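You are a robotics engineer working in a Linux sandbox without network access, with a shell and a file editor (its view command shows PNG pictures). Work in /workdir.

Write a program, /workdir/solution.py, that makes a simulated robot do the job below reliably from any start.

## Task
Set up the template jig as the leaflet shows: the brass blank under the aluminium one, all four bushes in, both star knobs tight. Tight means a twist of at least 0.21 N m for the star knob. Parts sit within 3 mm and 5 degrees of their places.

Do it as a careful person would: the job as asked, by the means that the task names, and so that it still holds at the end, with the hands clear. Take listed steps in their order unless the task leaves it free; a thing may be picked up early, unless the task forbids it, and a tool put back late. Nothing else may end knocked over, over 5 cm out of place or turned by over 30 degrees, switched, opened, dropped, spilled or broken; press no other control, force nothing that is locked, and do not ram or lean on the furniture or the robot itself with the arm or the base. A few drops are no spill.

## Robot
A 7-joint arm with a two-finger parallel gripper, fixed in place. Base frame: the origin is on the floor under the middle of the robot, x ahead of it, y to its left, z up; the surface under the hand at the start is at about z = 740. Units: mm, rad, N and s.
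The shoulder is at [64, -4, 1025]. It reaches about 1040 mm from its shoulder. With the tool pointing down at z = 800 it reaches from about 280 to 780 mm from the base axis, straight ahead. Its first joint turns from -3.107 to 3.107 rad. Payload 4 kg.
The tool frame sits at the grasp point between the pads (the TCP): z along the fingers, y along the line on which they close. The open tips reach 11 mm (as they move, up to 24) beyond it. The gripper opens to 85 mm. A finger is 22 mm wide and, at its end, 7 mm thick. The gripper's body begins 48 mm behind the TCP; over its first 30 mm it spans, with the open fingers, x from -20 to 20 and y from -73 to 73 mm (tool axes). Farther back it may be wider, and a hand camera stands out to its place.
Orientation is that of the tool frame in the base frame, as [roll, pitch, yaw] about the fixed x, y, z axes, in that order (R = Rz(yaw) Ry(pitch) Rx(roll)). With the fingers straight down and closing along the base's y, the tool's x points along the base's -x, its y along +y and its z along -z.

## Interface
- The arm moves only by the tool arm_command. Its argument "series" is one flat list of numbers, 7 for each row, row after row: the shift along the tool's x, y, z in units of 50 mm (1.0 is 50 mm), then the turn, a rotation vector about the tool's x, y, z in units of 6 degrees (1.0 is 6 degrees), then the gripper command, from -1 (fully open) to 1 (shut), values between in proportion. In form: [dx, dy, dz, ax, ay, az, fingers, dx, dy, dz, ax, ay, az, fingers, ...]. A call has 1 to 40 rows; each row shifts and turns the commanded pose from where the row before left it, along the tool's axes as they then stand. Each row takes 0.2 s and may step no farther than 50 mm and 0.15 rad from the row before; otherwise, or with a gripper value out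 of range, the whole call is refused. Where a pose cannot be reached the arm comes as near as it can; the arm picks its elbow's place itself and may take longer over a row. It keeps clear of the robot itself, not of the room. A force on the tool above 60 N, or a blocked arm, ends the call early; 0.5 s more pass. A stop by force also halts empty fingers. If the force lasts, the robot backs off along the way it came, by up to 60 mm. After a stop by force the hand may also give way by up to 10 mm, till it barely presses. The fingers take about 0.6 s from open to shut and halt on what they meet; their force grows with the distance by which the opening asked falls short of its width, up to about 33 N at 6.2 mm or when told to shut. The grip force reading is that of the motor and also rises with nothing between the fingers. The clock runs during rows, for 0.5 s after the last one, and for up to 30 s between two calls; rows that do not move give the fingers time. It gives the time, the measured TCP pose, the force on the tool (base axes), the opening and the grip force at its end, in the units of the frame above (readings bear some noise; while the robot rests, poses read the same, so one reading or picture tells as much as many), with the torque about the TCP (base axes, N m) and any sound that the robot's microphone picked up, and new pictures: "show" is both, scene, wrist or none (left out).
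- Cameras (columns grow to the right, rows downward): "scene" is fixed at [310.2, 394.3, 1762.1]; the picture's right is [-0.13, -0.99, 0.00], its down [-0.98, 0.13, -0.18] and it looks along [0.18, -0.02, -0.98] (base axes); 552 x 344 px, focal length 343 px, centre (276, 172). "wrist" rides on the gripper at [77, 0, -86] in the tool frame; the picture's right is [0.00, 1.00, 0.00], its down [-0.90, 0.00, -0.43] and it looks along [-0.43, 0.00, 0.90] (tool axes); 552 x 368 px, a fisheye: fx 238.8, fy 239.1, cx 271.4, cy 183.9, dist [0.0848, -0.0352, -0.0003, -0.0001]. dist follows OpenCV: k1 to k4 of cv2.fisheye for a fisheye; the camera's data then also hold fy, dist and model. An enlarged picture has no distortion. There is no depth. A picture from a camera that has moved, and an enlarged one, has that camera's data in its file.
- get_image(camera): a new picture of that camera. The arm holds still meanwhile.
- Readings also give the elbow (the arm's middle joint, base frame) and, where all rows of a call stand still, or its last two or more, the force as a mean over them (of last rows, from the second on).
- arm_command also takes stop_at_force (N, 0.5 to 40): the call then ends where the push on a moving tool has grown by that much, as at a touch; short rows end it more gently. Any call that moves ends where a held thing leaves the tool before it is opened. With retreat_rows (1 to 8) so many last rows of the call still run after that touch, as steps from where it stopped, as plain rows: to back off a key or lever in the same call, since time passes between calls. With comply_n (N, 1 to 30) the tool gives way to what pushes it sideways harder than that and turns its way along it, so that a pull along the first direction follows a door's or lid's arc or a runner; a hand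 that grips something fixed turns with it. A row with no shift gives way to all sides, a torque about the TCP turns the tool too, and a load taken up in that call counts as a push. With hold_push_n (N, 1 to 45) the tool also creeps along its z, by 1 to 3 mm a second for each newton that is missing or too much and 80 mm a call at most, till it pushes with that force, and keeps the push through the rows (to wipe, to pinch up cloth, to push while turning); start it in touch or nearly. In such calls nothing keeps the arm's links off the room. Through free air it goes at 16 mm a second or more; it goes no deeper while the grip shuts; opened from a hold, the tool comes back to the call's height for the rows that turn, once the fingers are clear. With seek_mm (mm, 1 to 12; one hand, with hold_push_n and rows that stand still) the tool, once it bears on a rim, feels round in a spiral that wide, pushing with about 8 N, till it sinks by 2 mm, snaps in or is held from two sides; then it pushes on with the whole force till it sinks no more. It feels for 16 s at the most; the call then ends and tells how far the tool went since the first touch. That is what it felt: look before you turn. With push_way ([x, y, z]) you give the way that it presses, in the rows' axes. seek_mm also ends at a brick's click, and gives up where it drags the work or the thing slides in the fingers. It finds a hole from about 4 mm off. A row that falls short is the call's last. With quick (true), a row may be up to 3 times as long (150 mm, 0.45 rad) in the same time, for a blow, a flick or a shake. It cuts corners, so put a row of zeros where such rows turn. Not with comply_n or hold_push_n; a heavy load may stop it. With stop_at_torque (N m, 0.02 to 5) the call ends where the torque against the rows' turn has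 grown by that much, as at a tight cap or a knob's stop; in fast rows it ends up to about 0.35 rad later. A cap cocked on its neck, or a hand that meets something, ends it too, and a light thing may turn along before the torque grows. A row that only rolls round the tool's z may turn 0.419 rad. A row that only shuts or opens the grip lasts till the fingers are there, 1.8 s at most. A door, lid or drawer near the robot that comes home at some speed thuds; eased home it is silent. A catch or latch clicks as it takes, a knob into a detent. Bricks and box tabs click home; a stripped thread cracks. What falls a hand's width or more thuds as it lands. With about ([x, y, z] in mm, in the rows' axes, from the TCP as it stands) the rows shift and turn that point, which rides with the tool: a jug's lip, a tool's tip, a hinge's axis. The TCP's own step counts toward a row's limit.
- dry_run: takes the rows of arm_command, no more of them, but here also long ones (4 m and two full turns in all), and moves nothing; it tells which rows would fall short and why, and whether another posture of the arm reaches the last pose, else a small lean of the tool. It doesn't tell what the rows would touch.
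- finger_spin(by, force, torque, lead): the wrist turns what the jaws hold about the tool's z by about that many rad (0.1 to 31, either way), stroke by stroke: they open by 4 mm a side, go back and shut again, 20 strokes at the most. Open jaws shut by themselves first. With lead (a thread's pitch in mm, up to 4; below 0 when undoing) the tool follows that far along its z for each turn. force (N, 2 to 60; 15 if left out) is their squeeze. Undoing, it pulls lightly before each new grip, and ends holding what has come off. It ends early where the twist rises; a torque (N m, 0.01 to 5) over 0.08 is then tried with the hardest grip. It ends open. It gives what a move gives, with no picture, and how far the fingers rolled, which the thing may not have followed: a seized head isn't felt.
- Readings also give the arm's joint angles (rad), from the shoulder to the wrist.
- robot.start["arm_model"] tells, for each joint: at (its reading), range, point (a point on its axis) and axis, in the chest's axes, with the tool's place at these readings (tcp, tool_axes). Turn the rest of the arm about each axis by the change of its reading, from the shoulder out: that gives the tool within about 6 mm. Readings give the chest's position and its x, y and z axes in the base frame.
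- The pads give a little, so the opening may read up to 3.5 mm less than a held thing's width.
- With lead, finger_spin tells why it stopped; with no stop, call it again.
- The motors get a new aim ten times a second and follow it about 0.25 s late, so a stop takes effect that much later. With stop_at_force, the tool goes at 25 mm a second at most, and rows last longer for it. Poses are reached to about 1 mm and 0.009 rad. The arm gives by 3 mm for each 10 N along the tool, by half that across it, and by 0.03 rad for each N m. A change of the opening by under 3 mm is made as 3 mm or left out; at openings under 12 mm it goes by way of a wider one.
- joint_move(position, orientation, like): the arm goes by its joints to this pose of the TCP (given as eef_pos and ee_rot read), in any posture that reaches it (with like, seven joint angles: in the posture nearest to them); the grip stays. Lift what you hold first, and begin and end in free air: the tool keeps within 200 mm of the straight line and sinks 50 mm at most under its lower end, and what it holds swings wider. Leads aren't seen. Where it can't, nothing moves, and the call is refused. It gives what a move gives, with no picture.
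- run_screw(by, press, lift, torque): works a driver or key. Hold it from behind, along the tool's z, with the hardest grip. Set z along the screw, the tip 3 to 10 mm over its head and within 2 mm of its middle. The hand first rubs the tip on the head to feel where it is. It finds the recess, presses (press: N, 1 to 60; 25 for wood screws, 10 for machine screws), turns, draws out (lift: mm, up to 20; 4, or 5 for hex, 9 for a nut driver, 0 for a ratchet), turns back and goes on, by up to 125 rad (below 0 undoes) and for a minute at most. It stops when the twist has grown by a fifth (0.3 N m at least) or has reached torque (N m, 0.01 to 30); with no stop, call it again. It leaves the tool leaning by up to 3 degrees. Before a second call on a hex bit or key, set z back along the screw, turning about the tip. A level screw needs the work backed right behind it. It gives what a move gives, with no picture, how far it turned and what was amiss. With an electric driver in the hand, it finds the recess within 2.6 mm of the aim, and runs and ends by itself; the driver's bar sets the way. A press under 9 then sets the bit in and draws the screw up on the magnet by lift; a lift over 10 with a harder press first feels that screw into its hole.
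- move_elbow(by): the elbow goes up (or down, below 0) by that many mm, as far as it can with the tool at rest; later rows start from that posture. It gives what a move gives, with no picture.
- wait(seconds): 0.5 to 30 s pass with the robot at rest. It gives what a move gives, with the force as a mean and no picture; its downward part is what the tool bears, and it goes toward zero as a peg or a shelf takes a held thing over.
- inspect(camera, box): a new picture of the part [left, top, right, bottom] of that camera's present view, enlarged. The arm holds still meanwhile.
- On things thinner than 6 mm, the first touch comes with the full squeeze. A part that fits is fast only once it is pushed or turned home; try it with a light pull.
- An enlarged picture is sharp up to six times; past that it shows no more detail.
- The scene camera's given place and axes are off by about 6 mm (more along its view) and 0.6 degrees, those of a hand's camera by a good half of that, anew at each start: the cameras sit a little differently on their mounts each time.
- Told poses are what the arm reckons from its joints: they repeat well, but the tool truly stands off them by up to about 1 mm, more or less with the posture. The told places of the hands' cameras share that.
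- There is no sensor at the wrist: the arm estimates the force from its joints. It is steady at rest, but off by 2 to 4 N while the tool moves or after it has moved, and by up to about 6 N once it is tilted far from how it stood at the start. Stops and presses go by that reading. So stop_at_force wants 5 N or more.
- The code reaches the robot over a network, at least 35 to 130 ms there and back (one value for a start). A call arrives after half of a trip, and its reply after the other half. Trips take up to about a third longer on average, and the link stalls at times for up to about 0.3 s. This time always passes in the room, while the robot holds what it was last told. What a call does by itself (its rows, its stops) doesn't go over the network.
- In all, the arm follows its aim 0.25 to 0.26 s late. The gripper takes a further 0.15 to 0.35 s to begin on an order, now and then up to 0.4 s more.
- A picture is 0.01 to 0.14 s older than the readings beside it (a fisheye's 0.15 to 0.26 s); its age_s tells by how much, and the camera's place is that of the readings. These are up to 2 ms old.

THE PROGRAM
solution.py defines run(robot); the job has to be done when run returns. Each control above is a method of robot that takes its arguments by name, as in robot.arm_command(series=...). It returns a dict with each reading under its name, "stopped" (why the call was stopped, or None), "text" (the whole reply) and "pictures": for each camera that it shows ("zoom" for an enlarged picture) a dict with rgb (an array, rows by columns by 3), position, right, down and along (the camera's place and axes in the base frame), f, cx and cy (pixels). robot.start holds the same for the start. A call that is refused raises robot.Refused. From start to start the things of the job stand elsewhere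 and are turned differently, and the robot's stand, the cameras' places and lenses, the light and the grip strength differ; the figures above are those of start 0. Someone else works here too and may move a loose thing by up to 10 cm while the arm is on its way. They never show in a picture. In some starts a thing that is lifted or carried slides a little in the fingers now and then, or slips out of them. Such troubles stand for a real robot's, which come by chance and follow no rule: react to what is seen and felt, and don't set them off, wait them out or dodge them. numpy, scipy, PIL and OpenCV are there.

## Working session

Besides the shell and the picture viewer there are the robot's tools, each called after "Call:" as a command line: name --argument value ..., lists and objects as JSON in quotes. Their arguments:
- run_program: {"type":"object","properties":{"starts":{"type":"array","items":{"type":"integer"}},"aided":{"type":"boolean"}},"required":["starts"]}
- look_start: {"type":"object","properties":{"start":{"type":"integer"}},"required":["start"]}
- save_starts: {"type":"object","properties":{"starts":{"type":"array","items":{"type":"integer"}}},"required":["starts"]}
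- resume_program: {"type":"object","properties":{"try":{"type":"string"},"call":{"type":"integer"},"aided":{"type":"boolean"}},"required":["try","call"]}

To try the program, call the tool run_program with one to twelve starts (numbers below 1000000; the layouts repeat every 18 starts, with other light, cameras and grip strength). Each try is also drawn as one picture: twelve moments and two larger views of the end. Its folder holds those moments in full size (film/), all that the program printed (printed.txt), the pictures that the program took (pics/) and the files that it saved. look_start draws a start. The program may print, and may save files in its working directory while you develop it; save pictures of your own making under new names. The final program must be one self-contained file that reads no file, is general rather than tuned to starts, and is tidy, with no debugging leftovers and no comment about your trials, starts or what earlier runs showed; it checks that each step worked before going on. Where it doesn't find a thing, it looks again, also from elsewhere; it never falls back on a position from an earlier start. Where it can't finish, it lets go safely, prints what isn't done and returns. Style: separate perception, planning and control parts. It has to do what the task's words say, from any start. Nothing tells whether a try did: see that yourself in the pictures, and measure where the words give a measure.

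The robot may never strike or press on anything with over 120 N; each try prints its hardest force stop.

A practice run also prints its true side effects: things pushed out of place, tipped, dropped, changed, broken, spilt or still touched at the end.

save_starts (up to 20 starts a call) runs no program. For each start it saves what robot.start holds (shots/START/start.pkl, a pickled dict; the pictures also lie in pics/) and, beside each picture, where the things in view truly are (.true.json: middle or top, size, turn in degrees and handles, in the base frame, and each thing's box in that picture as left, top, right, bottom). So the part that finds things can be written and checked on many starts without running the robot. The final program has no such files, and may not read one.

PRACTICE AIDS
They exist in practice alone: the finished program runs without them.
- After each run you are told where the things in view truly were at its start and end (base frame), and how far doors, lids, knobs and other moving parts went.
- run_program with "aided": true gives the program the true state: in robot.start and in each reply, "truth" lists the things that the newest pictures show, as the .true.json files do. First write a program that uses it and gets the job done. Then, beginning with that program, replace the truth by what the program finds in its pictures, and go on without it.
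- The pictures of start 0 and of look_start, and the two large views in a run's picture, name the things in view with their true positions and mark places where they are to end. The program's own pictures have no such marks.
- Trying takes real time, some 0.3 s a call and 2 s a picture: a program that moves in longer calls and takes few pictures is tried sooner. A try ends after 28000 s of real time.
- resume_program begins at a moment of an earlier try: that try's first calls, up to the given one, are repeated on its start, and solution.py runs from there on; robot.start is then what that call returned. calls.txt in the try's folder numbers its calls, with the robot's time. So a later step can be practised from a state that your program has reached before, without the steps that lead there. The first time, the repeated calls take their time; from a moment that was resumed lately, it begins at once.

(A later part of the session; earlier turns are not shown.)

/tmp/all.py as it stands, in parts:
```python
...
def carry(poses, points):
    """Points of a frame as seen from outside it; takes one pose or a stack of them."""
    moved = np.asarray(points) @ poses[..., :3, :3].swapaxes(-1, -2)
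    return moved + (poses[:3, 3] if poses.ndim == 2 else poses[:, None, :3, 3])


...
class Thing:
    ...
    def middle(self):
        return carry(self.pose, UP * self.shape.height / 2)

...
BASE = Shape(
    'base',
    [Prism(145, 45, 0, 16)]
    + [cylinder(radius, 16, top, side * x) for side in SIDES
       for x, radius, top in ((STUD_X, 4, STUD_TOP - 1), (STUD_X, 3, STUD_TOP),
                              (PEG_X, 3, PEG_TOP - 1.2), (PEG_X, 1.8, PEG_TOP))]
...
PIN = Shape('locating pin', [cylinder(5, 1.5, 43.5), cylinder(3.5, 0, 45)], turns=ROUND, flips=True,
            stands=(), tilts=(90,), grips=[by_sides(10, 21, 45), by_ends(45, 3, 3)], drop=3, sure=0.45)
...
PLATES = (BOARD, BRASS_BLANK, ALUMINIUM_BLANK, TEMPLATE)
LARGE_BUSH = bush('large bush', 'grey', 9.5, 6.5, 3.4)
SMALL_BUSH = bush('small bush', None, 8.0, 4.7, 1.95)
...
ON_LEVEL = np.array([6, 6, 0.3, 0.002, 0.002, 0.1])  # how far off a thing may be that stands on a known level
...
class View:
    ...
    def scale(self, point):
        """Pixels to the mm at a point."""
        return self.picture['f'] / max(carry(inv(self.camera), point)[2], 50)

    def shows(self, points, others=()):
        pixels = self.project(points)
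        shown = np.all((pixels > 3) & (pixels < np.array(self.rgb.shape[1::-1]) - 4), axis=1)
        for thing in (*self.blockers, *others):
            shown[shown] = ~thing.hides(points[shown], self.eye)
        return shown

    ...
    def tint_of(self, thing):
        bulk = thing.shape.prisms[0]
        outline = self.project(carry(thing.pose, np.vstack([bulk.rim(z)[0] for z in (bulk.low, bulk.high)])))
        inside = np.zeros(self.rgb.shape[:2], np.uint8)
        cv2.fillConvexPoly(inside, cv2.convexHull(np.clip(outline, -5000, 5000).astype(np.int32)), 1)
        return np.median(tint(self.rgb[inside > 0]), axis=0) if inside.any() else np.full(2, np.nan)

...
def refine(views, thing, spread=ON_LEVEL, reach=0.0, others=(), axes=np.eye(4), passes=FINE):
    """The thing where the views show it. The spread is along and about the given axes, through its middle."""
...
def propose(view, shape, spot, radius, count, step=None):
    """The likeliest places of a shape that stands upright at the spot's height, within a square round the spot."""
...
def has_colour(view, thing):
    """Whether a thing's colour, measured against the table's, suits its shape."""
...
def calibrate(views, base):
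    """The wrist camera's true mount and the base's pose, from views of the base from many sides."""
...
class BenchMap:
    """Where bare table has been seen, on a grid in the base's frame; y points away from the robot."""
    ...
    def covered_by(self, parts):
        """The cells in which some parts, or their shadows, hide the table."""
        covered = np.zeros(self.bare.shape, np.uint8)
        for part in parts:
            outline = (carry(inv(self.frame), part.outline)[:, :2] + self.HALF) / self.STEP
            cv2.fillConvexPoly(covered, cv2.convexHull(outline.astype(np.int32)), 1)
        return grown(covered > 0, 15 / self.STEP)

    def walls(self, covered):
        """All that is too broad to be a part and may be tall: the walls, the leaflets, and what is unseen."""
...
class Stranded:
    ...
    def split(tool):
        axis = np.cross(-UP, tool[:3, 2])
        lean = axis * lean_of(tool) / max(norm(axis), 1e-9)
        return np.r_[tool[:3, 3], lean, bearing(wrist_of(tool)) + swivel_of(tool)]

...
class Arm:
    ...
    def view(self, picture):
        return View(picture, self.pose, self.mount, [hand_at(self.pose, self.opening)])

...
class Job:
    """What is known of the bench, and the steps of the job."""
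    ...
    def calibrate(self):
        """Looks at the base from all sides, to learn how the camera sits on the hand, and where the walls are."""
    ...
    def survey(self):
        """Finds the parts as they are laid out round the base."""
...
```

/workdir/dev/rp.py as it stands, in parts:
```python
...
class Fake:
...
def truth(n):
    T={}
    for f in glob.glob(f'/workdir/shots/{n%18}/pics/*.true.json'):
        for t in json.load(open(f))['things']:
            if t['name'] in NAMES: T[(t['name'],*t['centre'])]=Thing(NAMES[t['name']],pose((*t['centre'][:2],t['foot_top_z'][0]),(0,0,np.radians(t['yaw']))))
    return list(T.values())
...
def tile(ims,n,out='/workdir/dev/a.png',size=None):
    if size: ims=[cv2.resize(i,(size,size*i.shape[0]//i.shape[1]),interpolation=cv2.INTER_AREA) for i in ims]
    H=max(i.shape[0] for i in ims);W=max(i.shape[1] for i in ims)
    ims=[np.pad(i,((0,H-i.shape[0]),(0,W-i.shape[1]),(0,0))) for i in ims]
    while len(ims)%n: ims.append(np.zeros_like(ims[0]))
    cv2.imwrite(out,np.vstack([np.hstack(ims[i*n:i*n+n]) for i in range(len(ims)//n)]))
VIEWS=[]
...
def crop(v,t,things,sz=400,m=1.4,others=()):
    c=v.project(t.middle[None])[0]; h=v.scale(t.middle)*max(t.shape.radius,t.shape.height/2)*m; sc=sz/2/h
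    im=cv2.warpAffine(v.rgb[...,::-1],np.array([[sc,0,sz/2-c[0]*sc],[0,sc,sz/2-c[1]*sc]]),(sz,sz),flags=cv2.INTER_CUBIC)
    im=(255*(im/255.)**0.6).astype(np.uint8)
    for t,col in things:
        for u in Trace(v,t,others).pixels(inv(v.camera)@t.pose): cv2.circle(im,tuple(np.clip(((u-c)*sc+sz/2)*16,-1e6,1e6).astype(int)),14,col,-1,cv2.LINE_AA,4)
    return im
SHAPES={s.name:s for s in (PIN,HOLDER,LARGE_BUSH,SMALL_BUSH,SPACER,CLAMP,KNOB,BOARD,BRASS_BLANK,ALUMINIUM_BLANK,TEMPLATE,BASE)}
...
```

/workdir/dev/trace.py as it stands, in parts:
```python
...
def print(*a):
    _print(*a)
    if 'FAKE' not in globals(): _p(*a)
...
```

```bash
cd /workdir; sed -n 170,481p src/3_planning.py
```

```text
    def __init__(self, bench, parts):
        def fine(mask):
            return np.kron(mask, np.ones((BenchMap.STEP,) * 2, bool))[:2 * BenchMap.HALF + 1, :2 * BenchMap.HALF + 1]

        covered = bench.covered_by(parts)
        self.frame, self.walls, self.table = bench.frame, fine(bench.walls(covered)), fine(bench.table | covered)
        self.from_walls = cv2.distanceTransform((~self.walls).astype(np.uint8), cv2.DIST_L2, 5)
        self.skirting = self.walls & grown(~self.walls, 40)  # a part that lies against a wall shows in front of this
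        self.clutter = np.float32(BATTEN_HEIGHT) * ~self.table
        depth = cv2.dilate(np.cumsum(self.walls, axis=0, dtype=np.float32), np.ones((1, 61), np.uint8))
        self.backdrop = self.walls * np.where(depth < 120, 10 + self.STEEPNESS * depth, np.float32(self.WALL))


@dataclass(frozen=True, eq=False)
class Grasp:
    tool: np.ndarray  # in the part's frame
    turn: np.ndarray  # what the closing jaws do to the part
    width: float
    play: float
    cost: float


@lru_cache(maxsize=None)
def grasps(shape):
    """The ways to hold a shape, the best first. The more of a grip's faces lies well inside the pads, the better."""
    found = []
    for grip in shape.grips:
        face = np.array(list(product(np.arange(-grip.half_x, grip.half_x + 1), [0],
                                     np.linspace(-grip.half_z, grip.half_z, 11))))
        leans = np.radians(np.arange(-168, 181, 12) if shape.tilts else np.arange(-48, 49, 12))
        if shape.turns > 2 and grip.frame[2, 2] < 0.5:  # the ends of a round part are alike at every lean
            leans = np.radians([0, 30])
        steps = int((grip.half_x - 7) // 7) if grip.half_x > 20 else 3
        offsets = [(7 * step, 0) if grip.half_x > 20 else (0, 3 * step) for step in range(-steps, steps + 1)]
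        holds = []
        for lean, (slide, aside), depth in product(leans, offsets, GRASP_DEPTHS):
            tool = pose((slide, 0, 0)) @ downward(0, lean) @ pose((aside, 0, depth - finger_tip(grip.width)))
            x, _, z = carry(inv(tool), face).T
            inside = np.clip(np.minimum(PAD_HALF - np.abs(x), finger_tip(grip.width) - z) / 4, 0, 1)
            hand = carry(grip.frame @ tool, hand_points(grip.width, 0))
            if not any(prism.encloses(hand).any() for prism in shape.prisms):
                holds.append((tool, lean, slide + aside, inside.sum()))
        full = max([cover for _, lean, _, cover in holds if lean == 0] or [cover for *_, cover in holds])
        for (tool, lean, offset, cover), skew in product(holds, shape.skews):
            if cover > 0.12 * full:
                cost = grip.cost + (offset / 15) ** 2 + 0.8 * (lean != 0) + 5 * (skew != 0)
                cost += 4 * max(1 - cover / full, 0)
                turn = nudged(np.eye(4), np.r_[0, 0, 0, skew * UP], grip.frame @ pose((offset, 0, 0)))
                found += [Grasp(grip.frame @ tool, turn, grip.width, play, cost + 1.5 * snug)
                          for snug, play in enumerate(FINGER_PLAY) if grip.width + 2 * play < FULL_OPENING]
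    return sorted(found, key=lambda grasp: grasp.cost)


@dataclass
class Transfer:
    """One pick and place: the part's pose, up to symmetry, before and after, and the grasp that joins them."""
    start: np.ndarray
    goal: np.ndarray
    grasp: Grasp
    cost: float
    short: float         # how far over the goal the fingers may have to let go
    final: bool = False  # whether the goal is its seat; else it is only set down, to be gripped anew

    @property
    def pick(self):
        return self.start @ self.grasp.tool


def best_transfer(terrain, part, goals, leeway, shunned, limit=np.inf):
    """The cheapest way to take a part to one of some poses, shunning picks like those that have failed."""
    alike = part.pose @ part.shape.symmetries
    turning = 0.1 * np.arccos(np.clip(alike[:, :3, 0] @ goals[:, :3, 0].T, -1, 1))
    best = None
    for grasp in grasps(part.shape):
        if grasp.cost >= limit:
            break
        starts = alike @ grasp.turn
        picks, places = starts @ grasp.tool, goals @ grasp.tool
        if grasp.cost + strain(picks).min() + strain(places).min() >= limit:
            continue
        picking = terrain.costs(picks, hand_points(grasp.width, grasp.play), 1.5 * part.shape.thin)[0]
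        picking += 3 * sum((norm(picks[:, :3, 3] - failed[:3, 3], axis=1) < 12)
                           & (np.abs(picks[:, :3, 1] @ failed[:3, 1]) > 0.9) for failed in shunned) ** 2
        if grasp.cost + picking.min() >= limit:
            continue
        placing, short = terrain.costs(places, hand_points(grasp.width, FINGER_PLAY[1]), leeway)
        totals = grasp.cost + picking[:, None] + placing + turning
        start, goal = np.unravel_index(totals.argmin(), totals.shape)
        if totals[start, goal] < limit:
            limit = totals[start, goal]
            best = Transfer(starts[start], goals[goal], grasp, limit, short[goal])
    return best


def set_down_poses(terrain, part, tilts):
    """Poses on free spots. A part is laid on its side only so that the hand can come at it aslant, from its top."""
    shape = part.shape
    frames = np.array([pose(spot) @ yawed(heading) for spot in terrain.free_spots(part.middle)
                       for heading in np.arange(18) * np.pi / 9])
    if tilts[0] % 180:
        aslant = [raised(frames @ downward(side * np.pi / 2, side * 0.8), 45) for side in SIDES]
        frames = frames[np.min([terrain.costs(tools, hand_points(20, 0))[0] for tools in aslant], 0).argsort()[:12]]
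    rests = [shape.rest(tilt) @ yawed(quarter * np.pi / 2) for tilt in tilts
             for quarter in range(0, 4, 4 // np.gcd(shape.turns, 4) if tilt % 180 else 4)]
    poses = np.array([frame @ rest for frame in frames for rest in rests])
    crowding = terrain.rises(poses, shape.shell)[-1]
    return poses[crowding <= max(crowding.min(), 1)]


def plan_transfer(terrain, part, goal, shunned, choosy):
    """Takes a part to its goal, if it has one, or else to a free spot; None if neither works.

    There it is stood up if that can be done, else laid on its side, else left upside down, to be gripped anew.
    If choosy, the detour is also made where the direct way is merely awkward.
    """
    shape = part.shape
    direct = None if goal is None else best_transfer(terrain, part, goal @ shape.symmetries, shape.drop, shunned, 40)
    if direct:
        direct.final = True
        if not choosy or direct.cost < 8:
            return direct
    attitudes = [([0] * (shape is not PIN), 1.5)]
    if not direct:
        attitudes += [([tilt for tilt in shape.tilts if tilt < 180], 6), ([180] * (180 in shape.tilts), 1.5)]
    for tilts, leeway in attitudes:
        aside = tilts and best_transfer(terrain, part, set_down_poses(terrain, part, tilts), leeway, shunned,
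                                        direct.cost - 5 if direct else 40)
        if aside:
            return aside
    return direct


def lookout(terrain, part, transfer):
    """A tool pose just before a pick, from which to make sure of the part's place."""
    tool = transfer.pick @ pose((0, 0, -45 - part.shape.radius / 2))
    rise = terrain.rises(tool[None], hand_points(transfer.grasp.width, transfer.grasp.play))[0, 0]
    tool = raised(tool, np.clip(rise + 10, 0, 40))
    return tool if np.isfinite(strain(tool[None])[0]) else raised(transfer.pick, 60)


def refuge(terrain, held, transfer):
    """Where to put down a held part that cannot be taken on, given in the tool's frame.

    It goes back where it came from, unless it lay askew there: the jaws would only take it askew again.
    """
    part = Thing(held.shape, transfer.start)
    if norm(turn_of(inv(part.pose) @ terrain.settled(part).pose)) < 0.06:
        return part.pose
    poses = set_down_poses(terrain, part, [180 * (transfer.goal[2, 2] < 0)])
    costs = terrain.costs(poses @ inv(held.pose), hand_points(transfer.grasp.width, FINGER_PLAY[1]), 20)[0]
    return poses[costs.argmin()] if np.isfinite(costs).any() else part.pose


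@dataclass
class Push:
    tool: np.ndarray  # beside the part
    opening: int
    stroke: np.ndarray
    cost: float


@lru_cache(maxsize=None)
def pushing_hands(opening):
    """Tool poses that have one finger's tip, or both if they are shut, on z = 0 and just short of x = 0."""
    leans = [np.eye(4)] + [tilted(side * 0.55) for tilted in (rolled, pitched) for side in SIDES if not opening]
    tools = []
    for lean, side, quarter in product(leans, SIDES if opening else [0], range(4)):
        tool = lean @ downward(quarter * np.pi / 2) @ pose((0, side * (opening + 7) / 2, -finger_tip(opening)))
        points = carry(tool, hand_points(opening, 0))
        x, y, z = points[norm(points, axis=1) < 25].T
        edge = y[z < z.min() + 1]
        tools += [pose((-x.max() - 4, -touching, -z.min())) @ tool
                  for touching in np.linspace(edge.min() + 3, edge.max() - 3, 3 if np.ptp(edge) > 10 else 1)]
    return np.array(tools)


class Stranded:
    """A part that cannot be gripped where it lies, as a box round it: x along its length, z = 0 where it rests."""
    STROKES = (15, 30, 50, 75, 110)

    def __init__(self, terrain, part):
        body = carry(part.pose, part.shape.surface)
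        middle, sizes, angle = cv2.minAreaRect(np.float32(body[:, :2]))
        self.terrain, self.itself = terrain, Terrain(terrain.ground, [part])
        self.half = np.array([max(sizes), min(sizes)]) / 2
        frame = pose((*middle, body[:, 2].min()), UP * np.radians(angle + 90 * (sizes[0] < sizes[1])))
        self.body = carry(inv(frame), body)
        self.frame = raised(frame, max(terrain.ground.frame[2, 3] - frame[2, 3], 0))

    def hemmed_in(self, at):
        """The share of the ground that is taken under the part, plus that where the fingers would go."""
        def taken(frame, reach, across):
            points = np.stack(np.meshgrid(np.arange(-reach, reach + 4, 4), across, 0), -1).reshape(-1, 3)
            return (self.terrain.depths(frame[None], points)[:, 0] > 2).reshape(3 * len(across), -1).mean(0)

        sides = [taken(frame, 0.8 * along + 9, np.outer(SIDES, across + np.arange(0, 24, 4)).ravel())
                 for frame, (along, across) in ((at, self.half), (at @ yawed(np.pi / 2), self.half[::-1]))
                 if 2 * across < FULL_OPENING - 8]
        beside = min((np.convolve(side, [1 / 6] * 6, 'valid').min() + side.mean() / 3 for side in sides), default=1)
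        return taken(at, self.half[0], np.linspace(-0.7, 0.7, 5) * self.half[1]).mean() + beside

    def pushed(self, contact, length):
        """Where a stroke leaves it, and how doubtful that is. It swings freely, or as it is forced to."""
        lever, stroke, forced = contact[:3, 3] * [1, 1, 0], contact[:3, 0] * length, np.linspace(-0.4, 0.4, 17)
        swing = np.cross(lever, stroke)[2] / (lever @ lever + self.half @ self.half / 3.5)
        ends = np.array([self.frame @ pose(lever + stroke, UP * turn) @ pose(-lever) for turn in swing + forced])
        core = self.body[::3] * np.r_[1 - 2.5 / self.half, 1]
        jams = 60 * np.sqrt(np.mean(self.terrain.depths(ends, core)[0] > 2, axis=1)) + 2 * np.abs(forced)
        glancing = abs(np.sin(2 * heading_of(contact))) * (1 - self.half[1] / self.half[0])
        return ends[jams.argmin()], jams.min() + 6 * abs(swing) + 30 * glancing

    def outcome(self, contact, length):
        """How badly it may lie after a stroke."""
        end, doubt = self.pushed(contact, length)
        return doubt + 40 * self.hemmed_in(end) + 0.3 * self.terrain.remoteness(end[:3, 3]) + length / 100

    def contacts(self):
        """Frames on top of its outline, all round, where a finger that moves along their x would meet it first."""
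        square = heading_of(inv(self.frame) @ self.terrain.ground.frame)
        for heading in (*np.arange(16) * np.pi / 8, *(square + np.arange(4) * np.pi / 2)):
            along, across, height = carry(yawed(-heading), self.body).T
            for aside in np.arange(-(across.max() // 7), across.max() / 7) * 7:
                met = (np.abs(across - aside) < 4) & (along < along.min() + 3)
                if met.any():
                    yield yawed(heading) @ pose((along.min(), aside, height[met].max()))

    def pushes(self, contact, length):
        """The ways in which the hand can get behind a contact and make a stroke."""
        top = contact[2, 3]
        start = raised(self.frame @ contact, -top)
        stroke = start[:3, 0] * (length + 8)
        stages = np.array([pose(stroke * share) for share in np.linspace(0, 1, 3 + length // 12)])
        for opening in (0, 50, 84):
            tools, points = start @ pushing_hands(opening), hand_points(opening, 0)
            tools = tools[np.isfinite(self.terrain.costs(tools, points, top - 2)[0])]
            for tool in tools[self.itself.rises(tools, points)[0] < 1]:
                costs, short = self.terrain.costs(stages @ tool, points, top - 2)
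                yield Push(raised(tool, short.max()), opening, stroke, costs.max() / 2 + 0.5 * (opening > 0))

    def best_push(self, shunned):
        """The push that best brings it into the open, shunning those that have been tried; None if there is none."""
        best, limit = None, np.inf
        strokes = [(self.outcome(*stroke), stroke) for stroke in product(self.contacts(), self.STROKES)]
        for outcome, stroke in sorted(strokes, key=lambda pair: pair[0]):
            for push in self.pushes(*stroke) if outcome < limit else ():
                cost = outcome + push.cost + sum(2 * (norm((push.tool - tried)[:2, 3]) < 12) for tried in shunned)
                if cost < limit:
                    best, limit = push, cost
        return best


def bystanders(part, others):
    """The small parts that stand so close to a part that they may hinder the fingers, the closest first."""
    gaps = {other: cdist(part.outline[:, :2], other.outline[:, :2]).min() for other in others
            if other is not part and other.shape not in (*PLATES, PIN)}
    return sorted((other for other in gaps if gaps[other] < 25), key=gaps.get)


def spinning_pose(knob):
    """The tool square over a knob that stands on its stud, with the pads on two lobes each."""
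    tools = pose(knob.middle, UP * heading_of(knob.pose)) @ KNOB.symmetries
    tools = raised(tools @ downward(0), KNOB.height / 2 - 13 + finger_tip(KNOB.grips[0].width))
    return tools[np.argmin(strain(tools) + np.abs(wrap(heading_of(tools) - bearing(knob.middle))))]


def viewpoint(terrain, target, distance, way=-UP):
    """A tool pose from which the wrist camera looks at a point, as nearly along the given way as is easy."""
    turns = [bearing(target) + turn for turn in np.radians(np.arange(-135, 136, 22.5))]
    tools = np.array([aimed(target, distance, downward(turn, pitch))
                      for turn in turns for pitch in np.arange(-0.45, 1.1, 0.2)])
    askew = np.arccos(np.clip(tools[:, :3, :3] @ SIGHT @ way, -1, 1))
    costs = terrain.costs(tools, hand_points(FULL_OPENING, 0))[0] + (askew / 0.3) ** 2
    costs[terrain.rises(tools, hand_points(FULL_OPENING, 0))[-1] > -25] = np.inf
    return tools[costs.argmin()] if np.isfinite(costs).any() else None


def aimed(target, distance, turn):
    """The tool, turned as given, with the camera at a distance from the target and the target in its free field."""
    return pose(target) @ turn @ pose(-distance * SIGHT - WRIST[1].centre * [1, 1, 0] + [0, 0, 86])


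def blend(start, end):
    """Poses in easy steps from one to the other, turning the way that keeps the wrist within its range."""
    def split(tool):
        axis = np.cross(-UP, tool[:3, 2])
        lean = axis * lean_of(tool) / max(norm(axis), 1e-9)
        return np.r_[tool[:3, 3], lean, bearing(wrist_of(tool)) + swivel_of(tool)]

    first, last = split(start), split(end)
    change = last - first
    rows = max(norm(change[:3]) / 35, norm(change[3:6]) / 0.08 + abs(change[6]) / 0.14, 1)
    return [pose(at[:3], at[3:6]) @ downward(at[6]) for at in np.linspace(first, last, int(np.ceil(rows)) + 1)[1:]]


def route(terrain, start, end, points):
    """Poses that lead up from the start, across over all that stands on the bench, and down to the end."""
    def through(*stops):
        path = np.array([start] + [step for pair in zip((start, *stops), (*stops, end)) for step in blend(*pair)])
        dense = np.concatenate([path] + [path[:-1] + share * (path[1:] - path[:-1]) for share in (1 / 3, 2 / 3)])
        lowest = carry(dense, points)[..., 2].min(1) - terrain.ground.frame[2, 3]
        rises = np.maximum(terrain.rises(dense, points)[-1], KNOB.height - lowest)
        open_air = rises < Ground.WALL / 2
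        path[:, 2, 3] = np.maximum(path[:, 2, 3], (dense[:, 2, 3] + rises + 12)[open_air].max(initial=0))
        return 1000 * np.count_nonzero(~open_air) + path[:, 2, 3].min() + 40 * len(stops), path

    hub = terrain.ground.frame[:3, 3] * [1, 1, 0] + UP * max(start[2, 3], end[2, 3])
    over_hub = [pose(hub, turn_of(tool)) for tool in (start, end)]
    _, path = min(through(), through(over_hub[0]), through(over_hub[1]), through(*over_hub), key=lambda way: way[0])
    climb = blend(start, path[0]) + [path[0]] if path[0][2, 3] > start[2, 3] + 1 else []
    sink = [path[-1]] + blend(path[-1], end) if path[-1][2, 3] > end[2, 3] + 1 else []
    return climb + list(path[1:]) + sink
```

```bash
cd /workdir; cat > /tmp/wd.py <<'E'
import sys,os
exec(open('/workdir/dev/rp.py').read())
for f in sorted(glob.glob('/workdir/dev/state/*.pkl')):
    S=pickle.load(open(f,'rb'))
    base=Thing(BASE,S['base'][1]); b=BenchMap(base.pose); b.bare=S['bare']
    w0=b.walls(b.covered_by([base])); d0=cv2.distanceTransform(w0.astype(np.uint8),cv2.DIST_L2,5)*2
    out=[]
    for t in S['loose']+S['fixtures']:
        th=Thing(SHAPES[t[0]],t[1],t[2]); p=carry(inv(base.pose),th.middle); c=np.rint((p[:2]+640)/2).astype(int)
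        if d0[c[1],c[0]]>0: out.append((t[0],p.round().tolist(),round(t[2],2),float(d0[c[1],c[0]].round())))
    print(os.path.basename(f),len(S['loose']),out)
E
python3 /tmp/wd.py; grep -h "loose\|survey" runs/053_start147/trace.txt | head -5; cat dev/trace.py | head -60
```

```text
022_start10.pkl 3 []
022_start3.pkl 15 []
022_start7.pkl 3 []
022_start8.pkl 14 []
022_start9.pkl 3 []
023_start12.pkl 8 []
023_start13.pkl 15 []
023_start15.pkl 12 []
023_start16.pkl 13 []
023_start17.pkl 13 [('strap clamp', [168.0, 301.0, 5.0], 0.61, 52.0)]
023_start7.pkl 15 []
023_start8.pkl 11 []
023_start9.pkl 15 []
024_start12.pkl 15 []
024_start13.pkl 11 []
024_start15.pkl 15 []
024_start8.pkl 12 []
035_start100.pkl 3 []
035_start101.pkl 0 []
035_start103.pkl 12 []
035_start104.pkl 17 [('strap clamp', [210.0, 308.0, 5.0], 0.55, 52.0)]
035_start109.0.pkl 16 []
038_start112.0.pkl 16 []
038_start113.0.pkl 16 []
038_start114.0.pkl 16 []
038_start115.0.pkl 16 []
038_start115.pkl 11 []
038_start116.0.pkl 16 []
038_start118.0.pkl 16 []
038_start118.pkl 16 []
038_start119.0.pkl 16 []
038_start120.0.pkl 16 []
038_start121.0.pkl 16 []
038_start128.0.pkl 16 []
038_start128.pkl 10 []
038_start129.0.pkl 16 []
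043_start117.0.pkl 16 []
043_start122.0.pkl 16 []
043_start123.0.pkl 16 []
043_start124.0.pkl 16 []
043_start124.pkl 0 []
043_start125.0.pkl 16 []
043_start126.0.pkl 16 []
045_start130.pkl 12 []
045_start136.pkl 0 []
050_start138.pkl 12 []
050_start143.pkl 13 []
053_start147.pkl 3 [('strap clamp', [195.0, 284.0, 5.0], 0.55, 52.0)]
053_start152.pkl 3 [('strap clamp', [292.0, 313.0, 5.0], 0.55, 54.0)]
#31 survey brass:0.84 alumi:0.85 drill:0.83 backi:0.79 small:0.79 strap:0.79 heel :0.75 small:0.72 heel :0.68 large:0.68 large:0.67 strap:0.67 star :0.64 star :0.63 strap:0.55 locat:0.48 locat:0.48 thumb:0.72 pin h:0.48
_TR=open('trace.txt','w') if 'FAKE' not in globals() else sys.stdout
_print=print
def _p(*a): _print(f'#{_n()}',*a,file=_TR,flush=True)
def print(*a):
    _print(*a)
    if 'FAKE' not in globals(): _p(*a)
def _hook(cls, name, show):
    f = getattr(cls, name)
    def g(self, *a, **k):
        out = f(self, *a, **k)
        try: show(self, out, *a, **k)
        except Exception as e: _p('hook', name, repr(e))
        return out
    setattr(cls, name, g)
def _n(): return len(REC.log) - 1 if 'REC' in globals() else FAKE.i
def _d(v): return np.round(np.degrees(v), 1)
_hook(Job, 'calibrate', lambda s, o: _p('base', s.base.pose[:3, 3], _d(turn_of(s.base.pose))[2], round(s.base.score, 2)))
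_hook(Job, 'survey', lambda s, o: _p('survey', ' '.join(f'{t.shape.name[:5]}:{t.score:.2f}' for t in s.loose + s.fixtures if t.score)))
_hook(Job, 'plan', lambda s, t, p, g: setattr(s,'_plan',f'{p.shape.name} at {p.middle} tilt {_d(p.tilt)} cost {t.cost:.1f} lean {_d(lean_of(t.pick))}/{_d(lean_of(t.goal @ t.grasp.tool))} play {t.grasp.play} short {t.short:.1f} {"" if t.final else "ASIDE"}'))
_pick=Job.pick
def _pk2(s,p,t): _p('PICK',s._plan,'sight',s._sight); _pick(s,p,t)
Job.pick=_pk2
_LAST=(None,Thing(PIN,np.eye(4))); _ref=refine
def refine(*a,**k):
    global _LAST
    _LAST=(a[1],_ref(*a,**k)); return _LAST[1]
_hook(Job,'sight',lambda s,o,p,t: setattr(s,'_sight',f'{_LAST[1].score:.2f}'))
_hook(Job, 'look_back', lambda s, o, e: _p(f'  back {o.score:.2f} off {o.middle - e.middle} {_d(turn_of(o.pose @ inv(e.pose)))}'))
def _lu(s,o,g,h,guide): s.arm._g=o[0]; _p(f'  hand {_INF} guide {_LAST[1].score:.2f} {(o[1][:3, 3] - g[:3, 3])[:2]}')
_hook(Job, 'line_up', _lu)
_hook(Job, 'knob_at', lambda s, o, d: _p(f'  knob {o.score:.2f} off {o.pose[:3, 3] - d[:3, 3]}'))
_bo=borne_out; _BO=[]
def borne_out(v,t,o): _BO.append(_bo(v,t,o)); return _BO[-1]
def _ex(s,o,shape,spot,hints,ign):
    t=s.loose[-1] if o else None; _p(f'  examine {shape.name} {spot.round()} h{len(hints)} ->',f'{t.middle} {t.score:.2f} tilt {_d(t.tilt)}' if o else f'none {max(_BO,default=0):.2f}'); _BO.clear()
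_hook(Job,'examine',_ex)
_hook(Job, 'overlook', lambda s, o, sp,d,r,w=None: d==270 and _p('  overlook',sp.round(),o is not None))
_hook(Job, 'miss', lambda s, o, p, n: _p('  miss',p.shape.name,p.middle.round(),f'{_LAST[1].score:.2f}'))
_hook(Arm, 'slide', lambda s, o, sl, f: norm(sl[:2])>1 and _p('  wipe',sl,s.pose[:3,3],s.reading['force'],(o or '')[:20]))
_hook(Arm, 'lift', lambda s, o, h: o and _p('  lower lift',o[:40],s.reading['force']))
_inf = in_fingers
def in_fingers(view, e):
    global _INF
    o = _inf(view, e); _INF=f'{o.score:.2f} off {o.middle - e.middle} {_d(turn_of(o.pose @ inv(e.pose)))}'; return o
def _low(s, o, depth, force=7):
    if depth>0 and getattr(s,'_g',None) is not None: _p(f'  down {(s.pose - s._g)[:3, 3]} of {depth:.1f} F {s.reading["force"]} {(o or "")[11:18]}'); s._g2=s._g; s._g=None
    elif o: _p(f'  lower {depth:.1f} {o[:50]} F {s.reading["force"]}')
_hook(Arm, 'lower', _low)
_hook(Arm, 'seek', lambda s,o,r: _p(f'  seek {(s.pose - s._g2)[:3, 3]} {str(s.reading["stopped"])[18:40]} t {s.reading["t"]}'))
_hook(Arm, 'spin', lambda s,o: _p(f'  spin {s.pose[:3, 3]} {s.reading.get("fingers rolled")} {str(s.reading["stopped"])[:50]}'))
_TN={PIN:'locating pin',BOARD:'brown backing board',BRASS_BLANK:'brass blank',ALUMINIUM_BLANK:'long aluminium blank',TEMPLATE:'red drill template',LARGE_BUSH:'large drill bush',SMALL_BUSH:'small drill bush',SPACER:'blue heel spacer',CLAMP:'strap clamp',KNOB:'star knob'}
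def _truth(s,o,shape,*a):
    log=(REC if 'REC' in globals() else FAKE).log[:_n()+1]; T={}
    for e in log[s._n0:]:
        for t in e[2].get('truth') or []:
            if t['name']==_TN[shape]: T[tuple(t['centre'])]=(t['centre'],t['tilt'],t['yaw'])
    _p('  searched',shape.name,*a,'LOST' if shape in s.lost else '')
_sr=Job.search
def _sr2(s,shape,*a): s._n0=_n()+1; _sr(s,shape,*a)
Job.search=_sr2
```

```bash
cd /workdir; python3 - <<'E'
import glob,re,collections
want=dict(brass=1,alumi=1,drill=1,backi=1,small=2,large=2,strap=2,heel=2,star=2,locat=2)
n=0
mins=collections.defaultdict(list)
for f in sorted(glob.glob('runs/*/trace.txt')):
    for l in open(f):
        if ' survey ' in l:
            n+=1
            items=re.findall(r'([a-z ]{4,5}):(\d\.\d\d)',l.split('survey')[1])
            c=collections.defaultdict(list)
            for k,v in items: c[k.strip()].append(float(v))
            odd={k:c[k] for k in want if len(c[k])!=want[k]}
            if len(c['pin h'])!=1: odd['pin h']=c['pin h']
            if len(c['thumb'])!=1: odd['thumb']=c['thumb']
            if odd: print(f,odd)
            if f>='runs/035':
              for k in c: mins[k]+=c[k][:want.get(k,1)]
print(n)
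for k,v in mins.items(): print(k,sorted(v)[:8],len(v))
E
```

```text
runs/020_start0/trace.txt {'small': [0.86, 0.76, 0.5], 'thumb': []}
runs/020_start14/trace.txt {'small': [0.73, 0.62, 0.52], 'thumb': []}
runs/020_start2/trace.txt {'small': [0.78, 0.73, 0.49], 'thumb': []}
runs/020_start4/trace.txt {'small': [0.74, 0.72, 0.5], 'thumb': []}
runs/021_start2/trace.txt {'thumb': []}
runs/021_start4/trace.txt {'small': [0.73, 0.72, 0.49], 'thumb': []}
runs/021_start6/trace.txt {'small': [0.78, 0.77, 0.53], 'thumb': []}
runs/021_start9/trace.txt {'thumb': []}
runs/023_start17/trace.txt {'strap': [0.86, 0.84, 0.61]}
runs/035_start104/trace.txt {'strap': [0.81, 0.73, 0.55]}
runs/035_start107/trace.txt {'star': [0.65]}
runs/050_start141/trace.txt {'small': [0.76, 0.73, 0.52], 'large': []}
runs/053_start147/trace.txt {'strap': [0.79, 0.67, 0.55]}
runs/053_start152/trace.txt {'strap': [0.73, 0.56, 0.55]}
84
brass [0.8, 0.81, 0.82, 0.82, 0.83, 0.84, 0.84, 0.84] 52
alumi [0.78, 0.84, 0.84, 0.85, 0.85, 0.87, 0.89, 0.89] 52
drill [0.75, 0.75, 0.75, 0.77, 0.77, 0.77, 0.78, 0.79] 52
backi [0.72, 0.74, 0.76, 0.78, 0.79, 0.79, 0.79, 0.79] 52
small [0.69, 0.69, 0.69, 0.7, 0.7, 0.7, 0.7, 0.71] 104
heel [0.53, 0.59, 0.59, 0.59, 0.6, 0.6, 0.6, 0.6] 104
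strap [0.53, 0.56, 0.57, 0.57, 0.59, 0.59, 0.59, 0.59] 104
star [0.5, 0.51, 0.52, 0.54, 0.55, 0.56, 0.56, 0.6] 103
large [0.5, 0.54, 0.55, 0.59, 0.6, 0.6, 0.61, 0.61] 102
locat [0.46, 0.46, 0.46, 0.46, 0.48, 0.48, 0.48, 0.48] 104
thumb [0.63, 0.63, 0.64, 0.68, 0.69, 0.71, 0.71, 0.71] 52
pin h [0.46, 0.46, 0.48, 0.48, 0.48, 0.49, 0.49, 0.5] 52
```

```bash
cd /workdir; sed -n 1,200p runs/050_start141/trace.txt | grep -n -i "survey\|bush\|examine\|overlook\|miss" | head -50; echo; grep -n -i "survey\|knob\|examine\|overlook\|miss" runs/035_start107/trace.txt | head -30
```

```text
3:#34 survey brass:0.80 alumi:0.84 drill:0.77 small:0.76 small:0.73 strap:0.72 backi:0.72 heel :0.65 strap:0.65 star :0.63 heel :0.60 star :0.56 small:0.52 locat:0.48 locat:0.48 thumb:0.63 pin h:0.48
29:#122 PICK small bush at [ 156.97 -445.94  748.35] tilt 0.0 cost 2.1 lean 0.0/0.0 play 6.0 short 2.3  sight 0.73
33:#136 PICK small bush at [ 179.21 -586.02  748.33] tilt 0.0 cost 0.9 lean 0.0/0.0 play 6.0 short 2.3  sight 0.78
37:#150   overlook [ 260. -501.  749.] True
38:#156   miss small bush [ 287. -401.  748.] 0.24
39:#156   examine large bush [ 284. -410.  769.] h0 -> [ 286.89 -401.06  745.08] 0.70 tilt 0.0
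41:#158 PICK large bush at [ 284.71 -400.84  745.3 ] tilt 0.0 cost 0.9 lean 0.0/0.0 play 6.0 short 2.3  sight 0.61
46:#175   overlook [ 260. -501.  749.] True
47:#181   examine large bush [ 328. -523.  787.] h0 -> none 0.18
48:#187   examine large bush [ 331. -500.  782.] h0 -> none 0.28
49:#189   overlook [ 160. -521.  749.] True
50:#195   examine large bush [ 186. -512.  787.] h0 -> none 0.00
51:#201   examine large bush [ 187. -490.  787.] h0 -> none 0.00
52:#203   overlook [ 360. -521.  749.] True
53:#211   examine large bush [ 458. -540.  755.] h0 -> none 0.17
54:#213   overlook [ 160. -341.  749.] True
55:#219   examine large bush [ 130. -201.  751.] h0 -> none 0.24
56:#226   examine large bush [ 101. -201.  751.] h0 -> none 0.24
57:#229   overlook [ 360. -341.  749.] True
58:#235   examine large bush [ 523. -393.  751.] h0 -> [ 532.21 -397.84  748.79] 0.75 tilt 0.0
60:#237 PICK large bush at [ 532.27 -397.6   748.81] tilt 0.0 cost 2.1 lean 0.0/0.0 play 6.0 short 2.3  sight 0.75
61:#245 DROP large bush 4 13 [ 471.8 -422.6  849. ]
62:#245 Trying again: the large bush slipped out of the fingers.
63:#247   overlook [ 472. -423.  749.] True
64:#254   examine large bush [ 524. -410.  751.] h0 -> [ 524.95 -410.42  749.72] 0.59 tilt 90.0
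66:#256 PICK large bush at [ 525.04 -410.39  749.67] tilt 90.0 cost 8.6 lean 42.2/48.0 play 6.0 short 1.2 ASIDE sight 0.68
70:#271 PICK large bush at [ 499.69 -278.03  748.47] tilt 0.0 cost 2.0 lean 0.0/0.0 play 6.0 short 2.3  sight 0.76
81:#314   examine heel spacer [ 320. -609.  749.] h1 -> [ 321.55 -610.69  750.38] 0.72 tilt 0.0
98:#375   examine star knob [ 572. -486.  753.] h1 -> [ 572.   -484.94  753.07] 0.72 tilt 0.0
112:#414   overlook [ 433. -556.  749.] True
113:#420   examine star knob [ 466. -583.  754.] h1 -> [ 466.24 -582.85  753.79] 0.72 tilt 0.0

2:#31 survey brass:0.84 alumi:0.91 strap:0.79 backi:0.78 drill:0.78 strap:0.76 heel :0.73 small:0.71 small:0.69 large:0.69 large:0.68 star :0.65 heel :0.60 locat:0.49 locat:0.49 thumb:0.73 pin h:0.49
59:#241   overlook [ 260. -501.  750.] True
60:#247   examine star knob [ 219. -591.  750.] h0 -> [ 220.49 -584.8   754.35] 0.68 tilt 0.0
62:#249 PICK star knob at [ 220.14 -585.25  754.25] tilt 0.0 cost 0.1 lean 0.0/0.0 play 6.0 short 0.0  sight 0.66
69:#270   knob 0.59 off [ 0.19 -0.05 -0.02]
70:#275 PICK star knob at [ 590.86 -683.13  754.04] tilt 0.0 cost 3.6 lean 36.0/36.0 play 6.0 short 0.0  sight 0.74
77:#296   knob 0.60 off [-0.08  0.14  0.11]
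78:#301 The jig is set up and both knobs are tight.
```

```bash
cd /workdir; cat > /tmp/ph2.py <<'E'
import sys
exec(open('/workdir/dev/rp.py').read())
run=sys.argv[1]
FAKE=Fake(run); job=Job(FAKE); job.calibrate(); n0=len(VIEWS); job.survey()
T=truth(int(run.split('start')[1]))
ims=[]
for t in T:
    if t.shape in PLATES or t.shape is PIN: continue
    best=min(job.loose,key=lambda p:norm(p.middle-t.middle))
    sc=[]
    for v in VIEWS[n0:]:
        if v.shows(t.middle[None])[0]:
            r=refine([v],t,ON_LEVEL,3); sc.append((round(r.score,2),bool(has_colour(v,r)),(v.tint_of(r)-v.table_tint).round(2).tolist()))
            if t.shape is LARGE_BUSH: ims.append(crop(v,r,[],300,2.5))
    print(t.shape.name,t.middle.round(),'found',best.shape.name,round(norm(best.middle-t.middle),1),sc)
print([(p.shape.name,p.middle.round().tolist(),round(p.score,2)) for p in job.loose if p.shape is SMALL_BUSH])
tile(ims,4)
E
export OMP_NUM_THREADS=1; python3 /tmp/ph2.py 050_start141
```

```text
large bush [ 532. -398.  749.] found star knob 97.0 [(0.5, True, [0.04, 0.01])]
small bush [ 180. -586.  749.] found small bush 0.7 [(0.68, True, [0.29, -0.8]), (0.46, True, [0.27, -0.79]), (0.73, True, [0.27, -0.77]), (0.72, True, [0.28, -0.78])]
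small bush [ 157. -446.  749.] found small bush 0.7 [(0.73, True, [0.25, -0.77]), (0.75, True, [0.26, -0.77]), (0.55, True, [0.3, -0.74])]
large bush [ 287. -401.  749.] found small bush 0.8 [(0.58, True, [0.03, 0.01]), (0.51, True, [0.05, 0.01]), (0.54, True, [0.02, 0.03])]
heel spacer [ 321. -609.  750.] found heel spacer 1.2 [(0.57, True, [-0.11, 0.26]), (0.59, True, [-0.13, 0.28])]
strap clamp [ 408. -673.  745.] found strap clamp 0.8 [(0.64, True, [0.05, 0.02]), (0.56, True, [0.05, 0.0])]
heel spacer [ 231. -398.  750.] found heel spacer 1.3 [(0.64, True, [-0.03, 0.17]), (0.69, True, [-0.23, 0.35])]
strap clamp [ 330. -366.  745.] found strap clamp 1.1 [(0.72, True, [0.05, 0.01]), (0.72, True, [0.06, 0.01])]
star knob [ 572. -486.  754.] found star knob 0.8 [(0.5, True, [0.1, -0.08]), (0.54, True, [0.09, -0.07])]
star knob [ 556. -646.  754.] found star knob 1.4 [(0.63, True, [0.09, -0.07])]
[('small bush', [157.0, -446.0, 748.0], 0.76), ('small bush', [180.0, -586.0, 748.0], 0.73), ('small bush', [287.0, -401.0, 748.0], 0.52)]
```

View /workdir/dev/a.png

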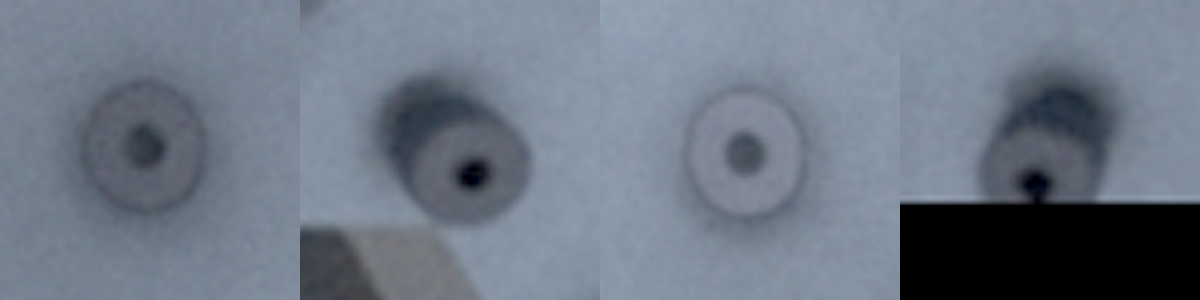

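```bash
cd /workdir; cat > /tmp/ph3.py <<'E'
import sys
exec(open('/workdir/dev/rp.py').read())
run=sys.argv[1]; shape=eval(sys.argv[2])
FAKE=Fake(run); job=Job(FAKE); job.calibrate(); n0=len(VIEWS)
_d=detect
def detect(view,sh,spot,radius):
    if sh is shape:
        print('view',spot.round(),view.rgb.shape,round(view.scale(spot),2))
        for g in propose(view,sh,spot,radius,8):
            r=refine([view],g,ON_LEVEL,3); print('   ',g.middle.round(),round(g.score,2),has_colour(view,g),r.middle.round(1),round(r.score,2))
    return _d(view,sh,spot,radius)
job.survey()
E
export OMP_NUM_THREADS=1; python3 /tmp/ph3.py 050_start141 LARGE_BUSH
```

```text
view [ 500. -392.  739.] (552, 552, 3) 1.21
    [ 532. -398.  748.] 0.8 True [ 532.1 -398.1  748.3] 0.5
    [ 522. -544.  748.] 0.63 False [ 521.9 -544.3  748.3] 0.22
    [ 477. -544.  748.] 0.55 False [ 476.5 -544.1  748.3] 0.24
    [ 395. -536.  748.] 0.49 True [ 395.  -535.8  748.3] 0.23
    [ 330. -340.  748.] 0.47 True [ 332.4 -339.9  748.3] 0.23
    [ 395. -466.  748.] 0.45 True [ 394.6 -464.4  748.3] 0.23
    [ 565. -478.  748.] 0.43 True [ 565.9 -478.9  748.3] 0.21
    [ 360. -500.  748.] 0.38 True [ 360.7 -499.9  748.3] 0.19
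view [ 260. -391.  739.] (552, 552, 3) 1.22
    [ 230. -398.  748.] 0.92 True [ 231.4 -397.2  748.4] 0.41
    [ 288. -401.  748.] 0.87 True [ 287.2 -401.9  748.3] 0.5
    [ 157. -447.  748.] 0.81 False [ 157.  -444.3  748.3] 0.41
    [ 125. -465.  748.] 0.51 True [ 124.7 -464.7  748.3] 0.26
    [ 394. -465.  748.] 0.51 True [ 394.5 -464.9  748.3] 0.26
    [ 181. -581.  748.] 0.46 False [ 179.3 -583.8  748.3] 0.33
    [ 389. -505.  748.] 0.42 True [ 387.6 -506.6  748.3] 0.15
    [ 328. -338.  748.] 0.41 True [ 327.  -334.3  748.3] 0.21
view [  20. -391.  739.] (552, 552, 3) 1.21
    [ 157. -447.  748.] 0.76 False [ 155.8 -445.   748.3] 0.38
    [ -31. -537.  748.] 0.51 True [ -30.4 -536.4  748.3] 0.21
    [  42. -537.  748.] 0.49 True [  40.9 -536.3  748.3] 0.22
    [ 125. -536.  748.] 0.47 True [ 123.8 -535.9  748.3] 0.22
    [-160. -491.  748.] 0.45 True [-159.1 -488.9  748.3] 0.21
    [ 125. -466.  748.] 0.45 True [ 124.8 -464.9  748.3] 0.2
    [ 173. -577.  748.] 0.44 True [ 173.7 -576.1  748.3] 0.2
    [-102. -472.  748.] 0.41 True [-102.7 -471.8  748.3] 0.26
view [  20. -651.  739.] (552, 552, 3) 1.21
    [-127. -570.  748.] 1.12 False [-126.4 -570.6  748.3] 0.48
    [ 181. -586.  748.] 0.85 False [ 179.7 -587.7  748.3] 0.34
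    [ 209. -791.  748.] 0.53 True [ 208.4 -790.8  748.3] 0.29
    [-169. -572.  748.] 0.49 False [-172.7 -571.5  748.3] 0.28
    [ 181. -795.  748.] 0.47 False [ 179.8 -795.   748.3] 0.26
    [ 125. -537.  748.] 0.46 True [ 124.4 -537.4  748.3] 0.28
    [ 159. -795.  748.] 0.45 False [ 157.6 -794.4  748.3] 0.25
    [ 160. -503.  748.] 0.45 True [ 159.8 -502.8  748.3] 0.21
view [ 260. -651.  739.] (552, 552, 3) 1.22
    [ 180. -586.  748.] 0.86 False [ 179.3 -587.3  748.3] 0.32
    [ 322. -609.  748.] 0.81 False [ 322.1 -609.3  748.3] 0.35
    [ 226. -789.  748.] 0.51 True [ 226.5 -789.5  748.3] 0.25
    [ 332. -778.  748.] 0.49 True [ 332.  -777.2  748.3] 0.22
    [ 395. -537.  748.] 0.49 True [ 394.7 -538.   748.3] 0.24
    [ 116. -786.  748.] 0.48 True [ 115.4 -786.1  748.3] 0.24
    [ 126. -537.  748.] 0.45 True [ 125.  -537.2  748.3] 0.26
    [ 165. -792.  748.] 0.45 False [ 164.7 -791.9  748.3] 0.25
view [ 500. -652.  739.] (552, 552, 3) 1.22
    [ 320. -610.  748.] 0.72 False [ 317.1 -609.5  748.3] 0.37
    [ 429. -788.  748.] 0.49 True [ 428.5 -787.2  748.3] 0.26
    [ 395. -538.  748.] 0.48 True [ 394.9 -537.2  748.3] 0.26
    [ 531. -535.  748.] 0.48 True [ 530.8 -533.8  748.3] 0.22
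    [ 450. -796.  748.] 0.48 True [ 450.3 -794.9  748.3] 0.26
    [ 482. -803.  748.] 0.46 True [ 481.8 -802.7  748.3] 0.26
    [ 480. -539.  748.] 0.46 True [ 478.7 -537.7  748.3] 0.27
    [ 394. -794.  748.] 0.44 True [ 394.4 -793.   748.3] 0.21
```

```bash
cd /workdir; grep -c "" runs/*/trace.txt | wc -l; for f in runs/0[2-5]*/trace.txt; do if grep -q "not where" $f; then echo $f $(grep -c DROP $f) $(grep "not where" $f | sed 's/Trying again: the//; s/is not where it was seen.//' | tr '\n' ' '); fi; done; ls runs/053_start147
```

```text
105
runs/021_start9/trace.txt 0 #144 small bush #189 small bush #198 small bush
runs/023_start12/trace.txt 1 #169 small bush
runs/035_start108/trace.txt 0 #209 heel spacer
runs/038_start112/trace.txt 0 #235 star knob
runs/038_start113/trace.txt 0 #131 small bush
runs/043_start117/trace.txt 9 #250 large bush
runs/043_start123/trace.txt 9 #76 locating pin #374 strap clamp
runs/045_start130/trace.txt 8 #341 drill template
runs/045_start132/trace.txt 8 #377 strap clamp
runs/045_start134/trace.txt 9 #343 large bush
runs/050_start138/trace.txt 9 #863 strap clamp
runs/050_start140/trace.txt 7 #222 large bush
runs/050_start144/trace.txt 7 #284 drill template
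runs/053_start146/trace.txt 4 #255 large bush
runs/053_start147/trace.txt 6 #143 small bush
runs/053_start149/trace.txt 9 #473 star knob
runs/053_start152/trace.txt 9 #367 heel spacer
calls.txt
film
film.png
log.pkl
pics
printed.txt
solution.py
trace.txt
```

```bash
cd /workdir; grep -n -B8 -A8 "not where" runs/050_start144/trace.txt | cut -c1-190; echo; grep -n -B6 -A6 "locating pin is not where" runs/043_start123/trace.txt | cut -c1-190; echo; grep -n -B3 -A8 "not where" runs/035_start108/trace.txt | cut -c1-190
```

```text
82-#259   overlook [558. 128. 750.] True
83-#265   examine aluminium blank [579. 137. 742.] h1 -> [578.62 137.46 741.72] 0.92 tilt 0.1
84-#265   searched; truth []
85-#267 PICK aluminium blank at [578.92 137.51 741.57] tilt 0.1 cost 12.2 lean 0.1/0.0 play 6.0 short 1.3  sight 0.94
86-#273   hand 0.89 off [ 0.39 -0.08 -0.28] [-0.  -0.2 -0.3] guide 0.42 [0.07 0.39]
87-#278   down [0.45 0.05 0.37] of 30.0 F [0.2, -0.7, 4.1] 
88-#282   back 0.87 off [ 0.21 -0.3  -0.36] [-0.   0.   0.2]
89-#284   miss drill template [572.   5. 756.] 0.15
90:#284 Trying again: the drill template is not where it was seen.
91-#286   overlook [572.   5. 750.] True
92-#292   examine drill template [570. -21. 756.] h1 -> [569.46 -21.19 756.38] 0.82 tilt 0.0
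93-#292   searched; truth []
94-#294 PICK drill template at [569.41 -21.29 756.3 ] tilt 0.1 cost 2.1 lean 0.1/0.0 play 6.0 short 0.0  sight 0.83
95-#300   hand 0.73 off [ 0.48  0.16 -0.5 ] [-0.   0.2  0.1] guide 0.16 [0. 0.]
96-#304   down [ 0.3  -0.23  0.68] of 27.0 F [-1.7, -1.5, 5.6] 
97-#308   back 0.78 off [ 0.2  -0.39  0.4 ] [ 0. -0.  0.]
98-#310   overlook [576. 164. 750.] True

11-#60 Trying again: the locating pin slipped out of the fingers.
12-#66   examine locating pin [ 313. -501.  767.] h1 -> [ 344.38 -508.38  761.66] 0.60 tilt 90.0
13-#66   searched; truth []
14-#69 PICK locating pin at [ 342.79 -507.29  761.45] tilt 90.0 cost 9.7 lean 42.0/48.0 play 6.0 short 0.0  sight 0.76
15-#74 Trying again: the fingers did not close on the locating pin.
16-#76   miss locating pin [ 343. -507.  761.] 0.18
17:#76 Trying again: the locating pin is not where it was seen.
18-#78   overlook [ 343. -507.  750.] True
19-#84   examine locating pin [ 334. -591.  750.] h0 -> [ 333.19 -591.67  744.9 ] 0.53 tilt 90.0
20-#84   searched; truth []
21-#87 PICK locating pin at [ 332.48 -591.57  744.88] tilt 90.0 cost 4.8 lean 6.0/6.0 play 6.0 short 0.0 ASIDE sight 0.74
22-#93   hand 0.54 off [-0.57 -0.47 -0.07] [-0.  -0.1 -0.1] guide 0.42 [0. 0.]
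23-#95   down [-0.09  0.25 -0.08] of 5.5 F [-0.8, 1.2, 3.7] 

48-#201 PICK heel spacer at [512.27 561.58 749.77] tilt 0.0 cost 2.6 lean 12.0/12.0 play 6.0 short 0.0  sight 0.75
49-#206 Trying again: the fingers did not close on the heel spacer.
50-#209   miss heel spacer [512. 562. 750.] 0.11
51:#209 Trying again: the heel spacer is not where it was seen.
52-#211   overlook [512. 562. 750.] True
53-#217   examine heel spacer [418. 564. 750.] h0 -> [418.38 562.77 749.89] 0.82 tilt 0.0
54-#217   searched; truth []
55-#219 PICK heel spacer at [418.22 562.61 749.91] tilt 0.0 cost 0.7 lean 0.0/0.0 play 6.0 short 0.0  sight 0.81
56-#225   hand 0.72 off [-0.6   0.33  0.35] [ 0. -0.  0.] guide 0.54 [ 0.36 -0.02]
57-#227   down [ 0.39 -0.01 32.86] of 40.1 F [-0.2, -1.5, -0.9] row 5: 
58-#228   seek [-0.41 -0.01 -0.04]  t 424.4
59-#232   back 0.81 off [-0.15  0.55  0.02] [-0.  0.  0.]
```

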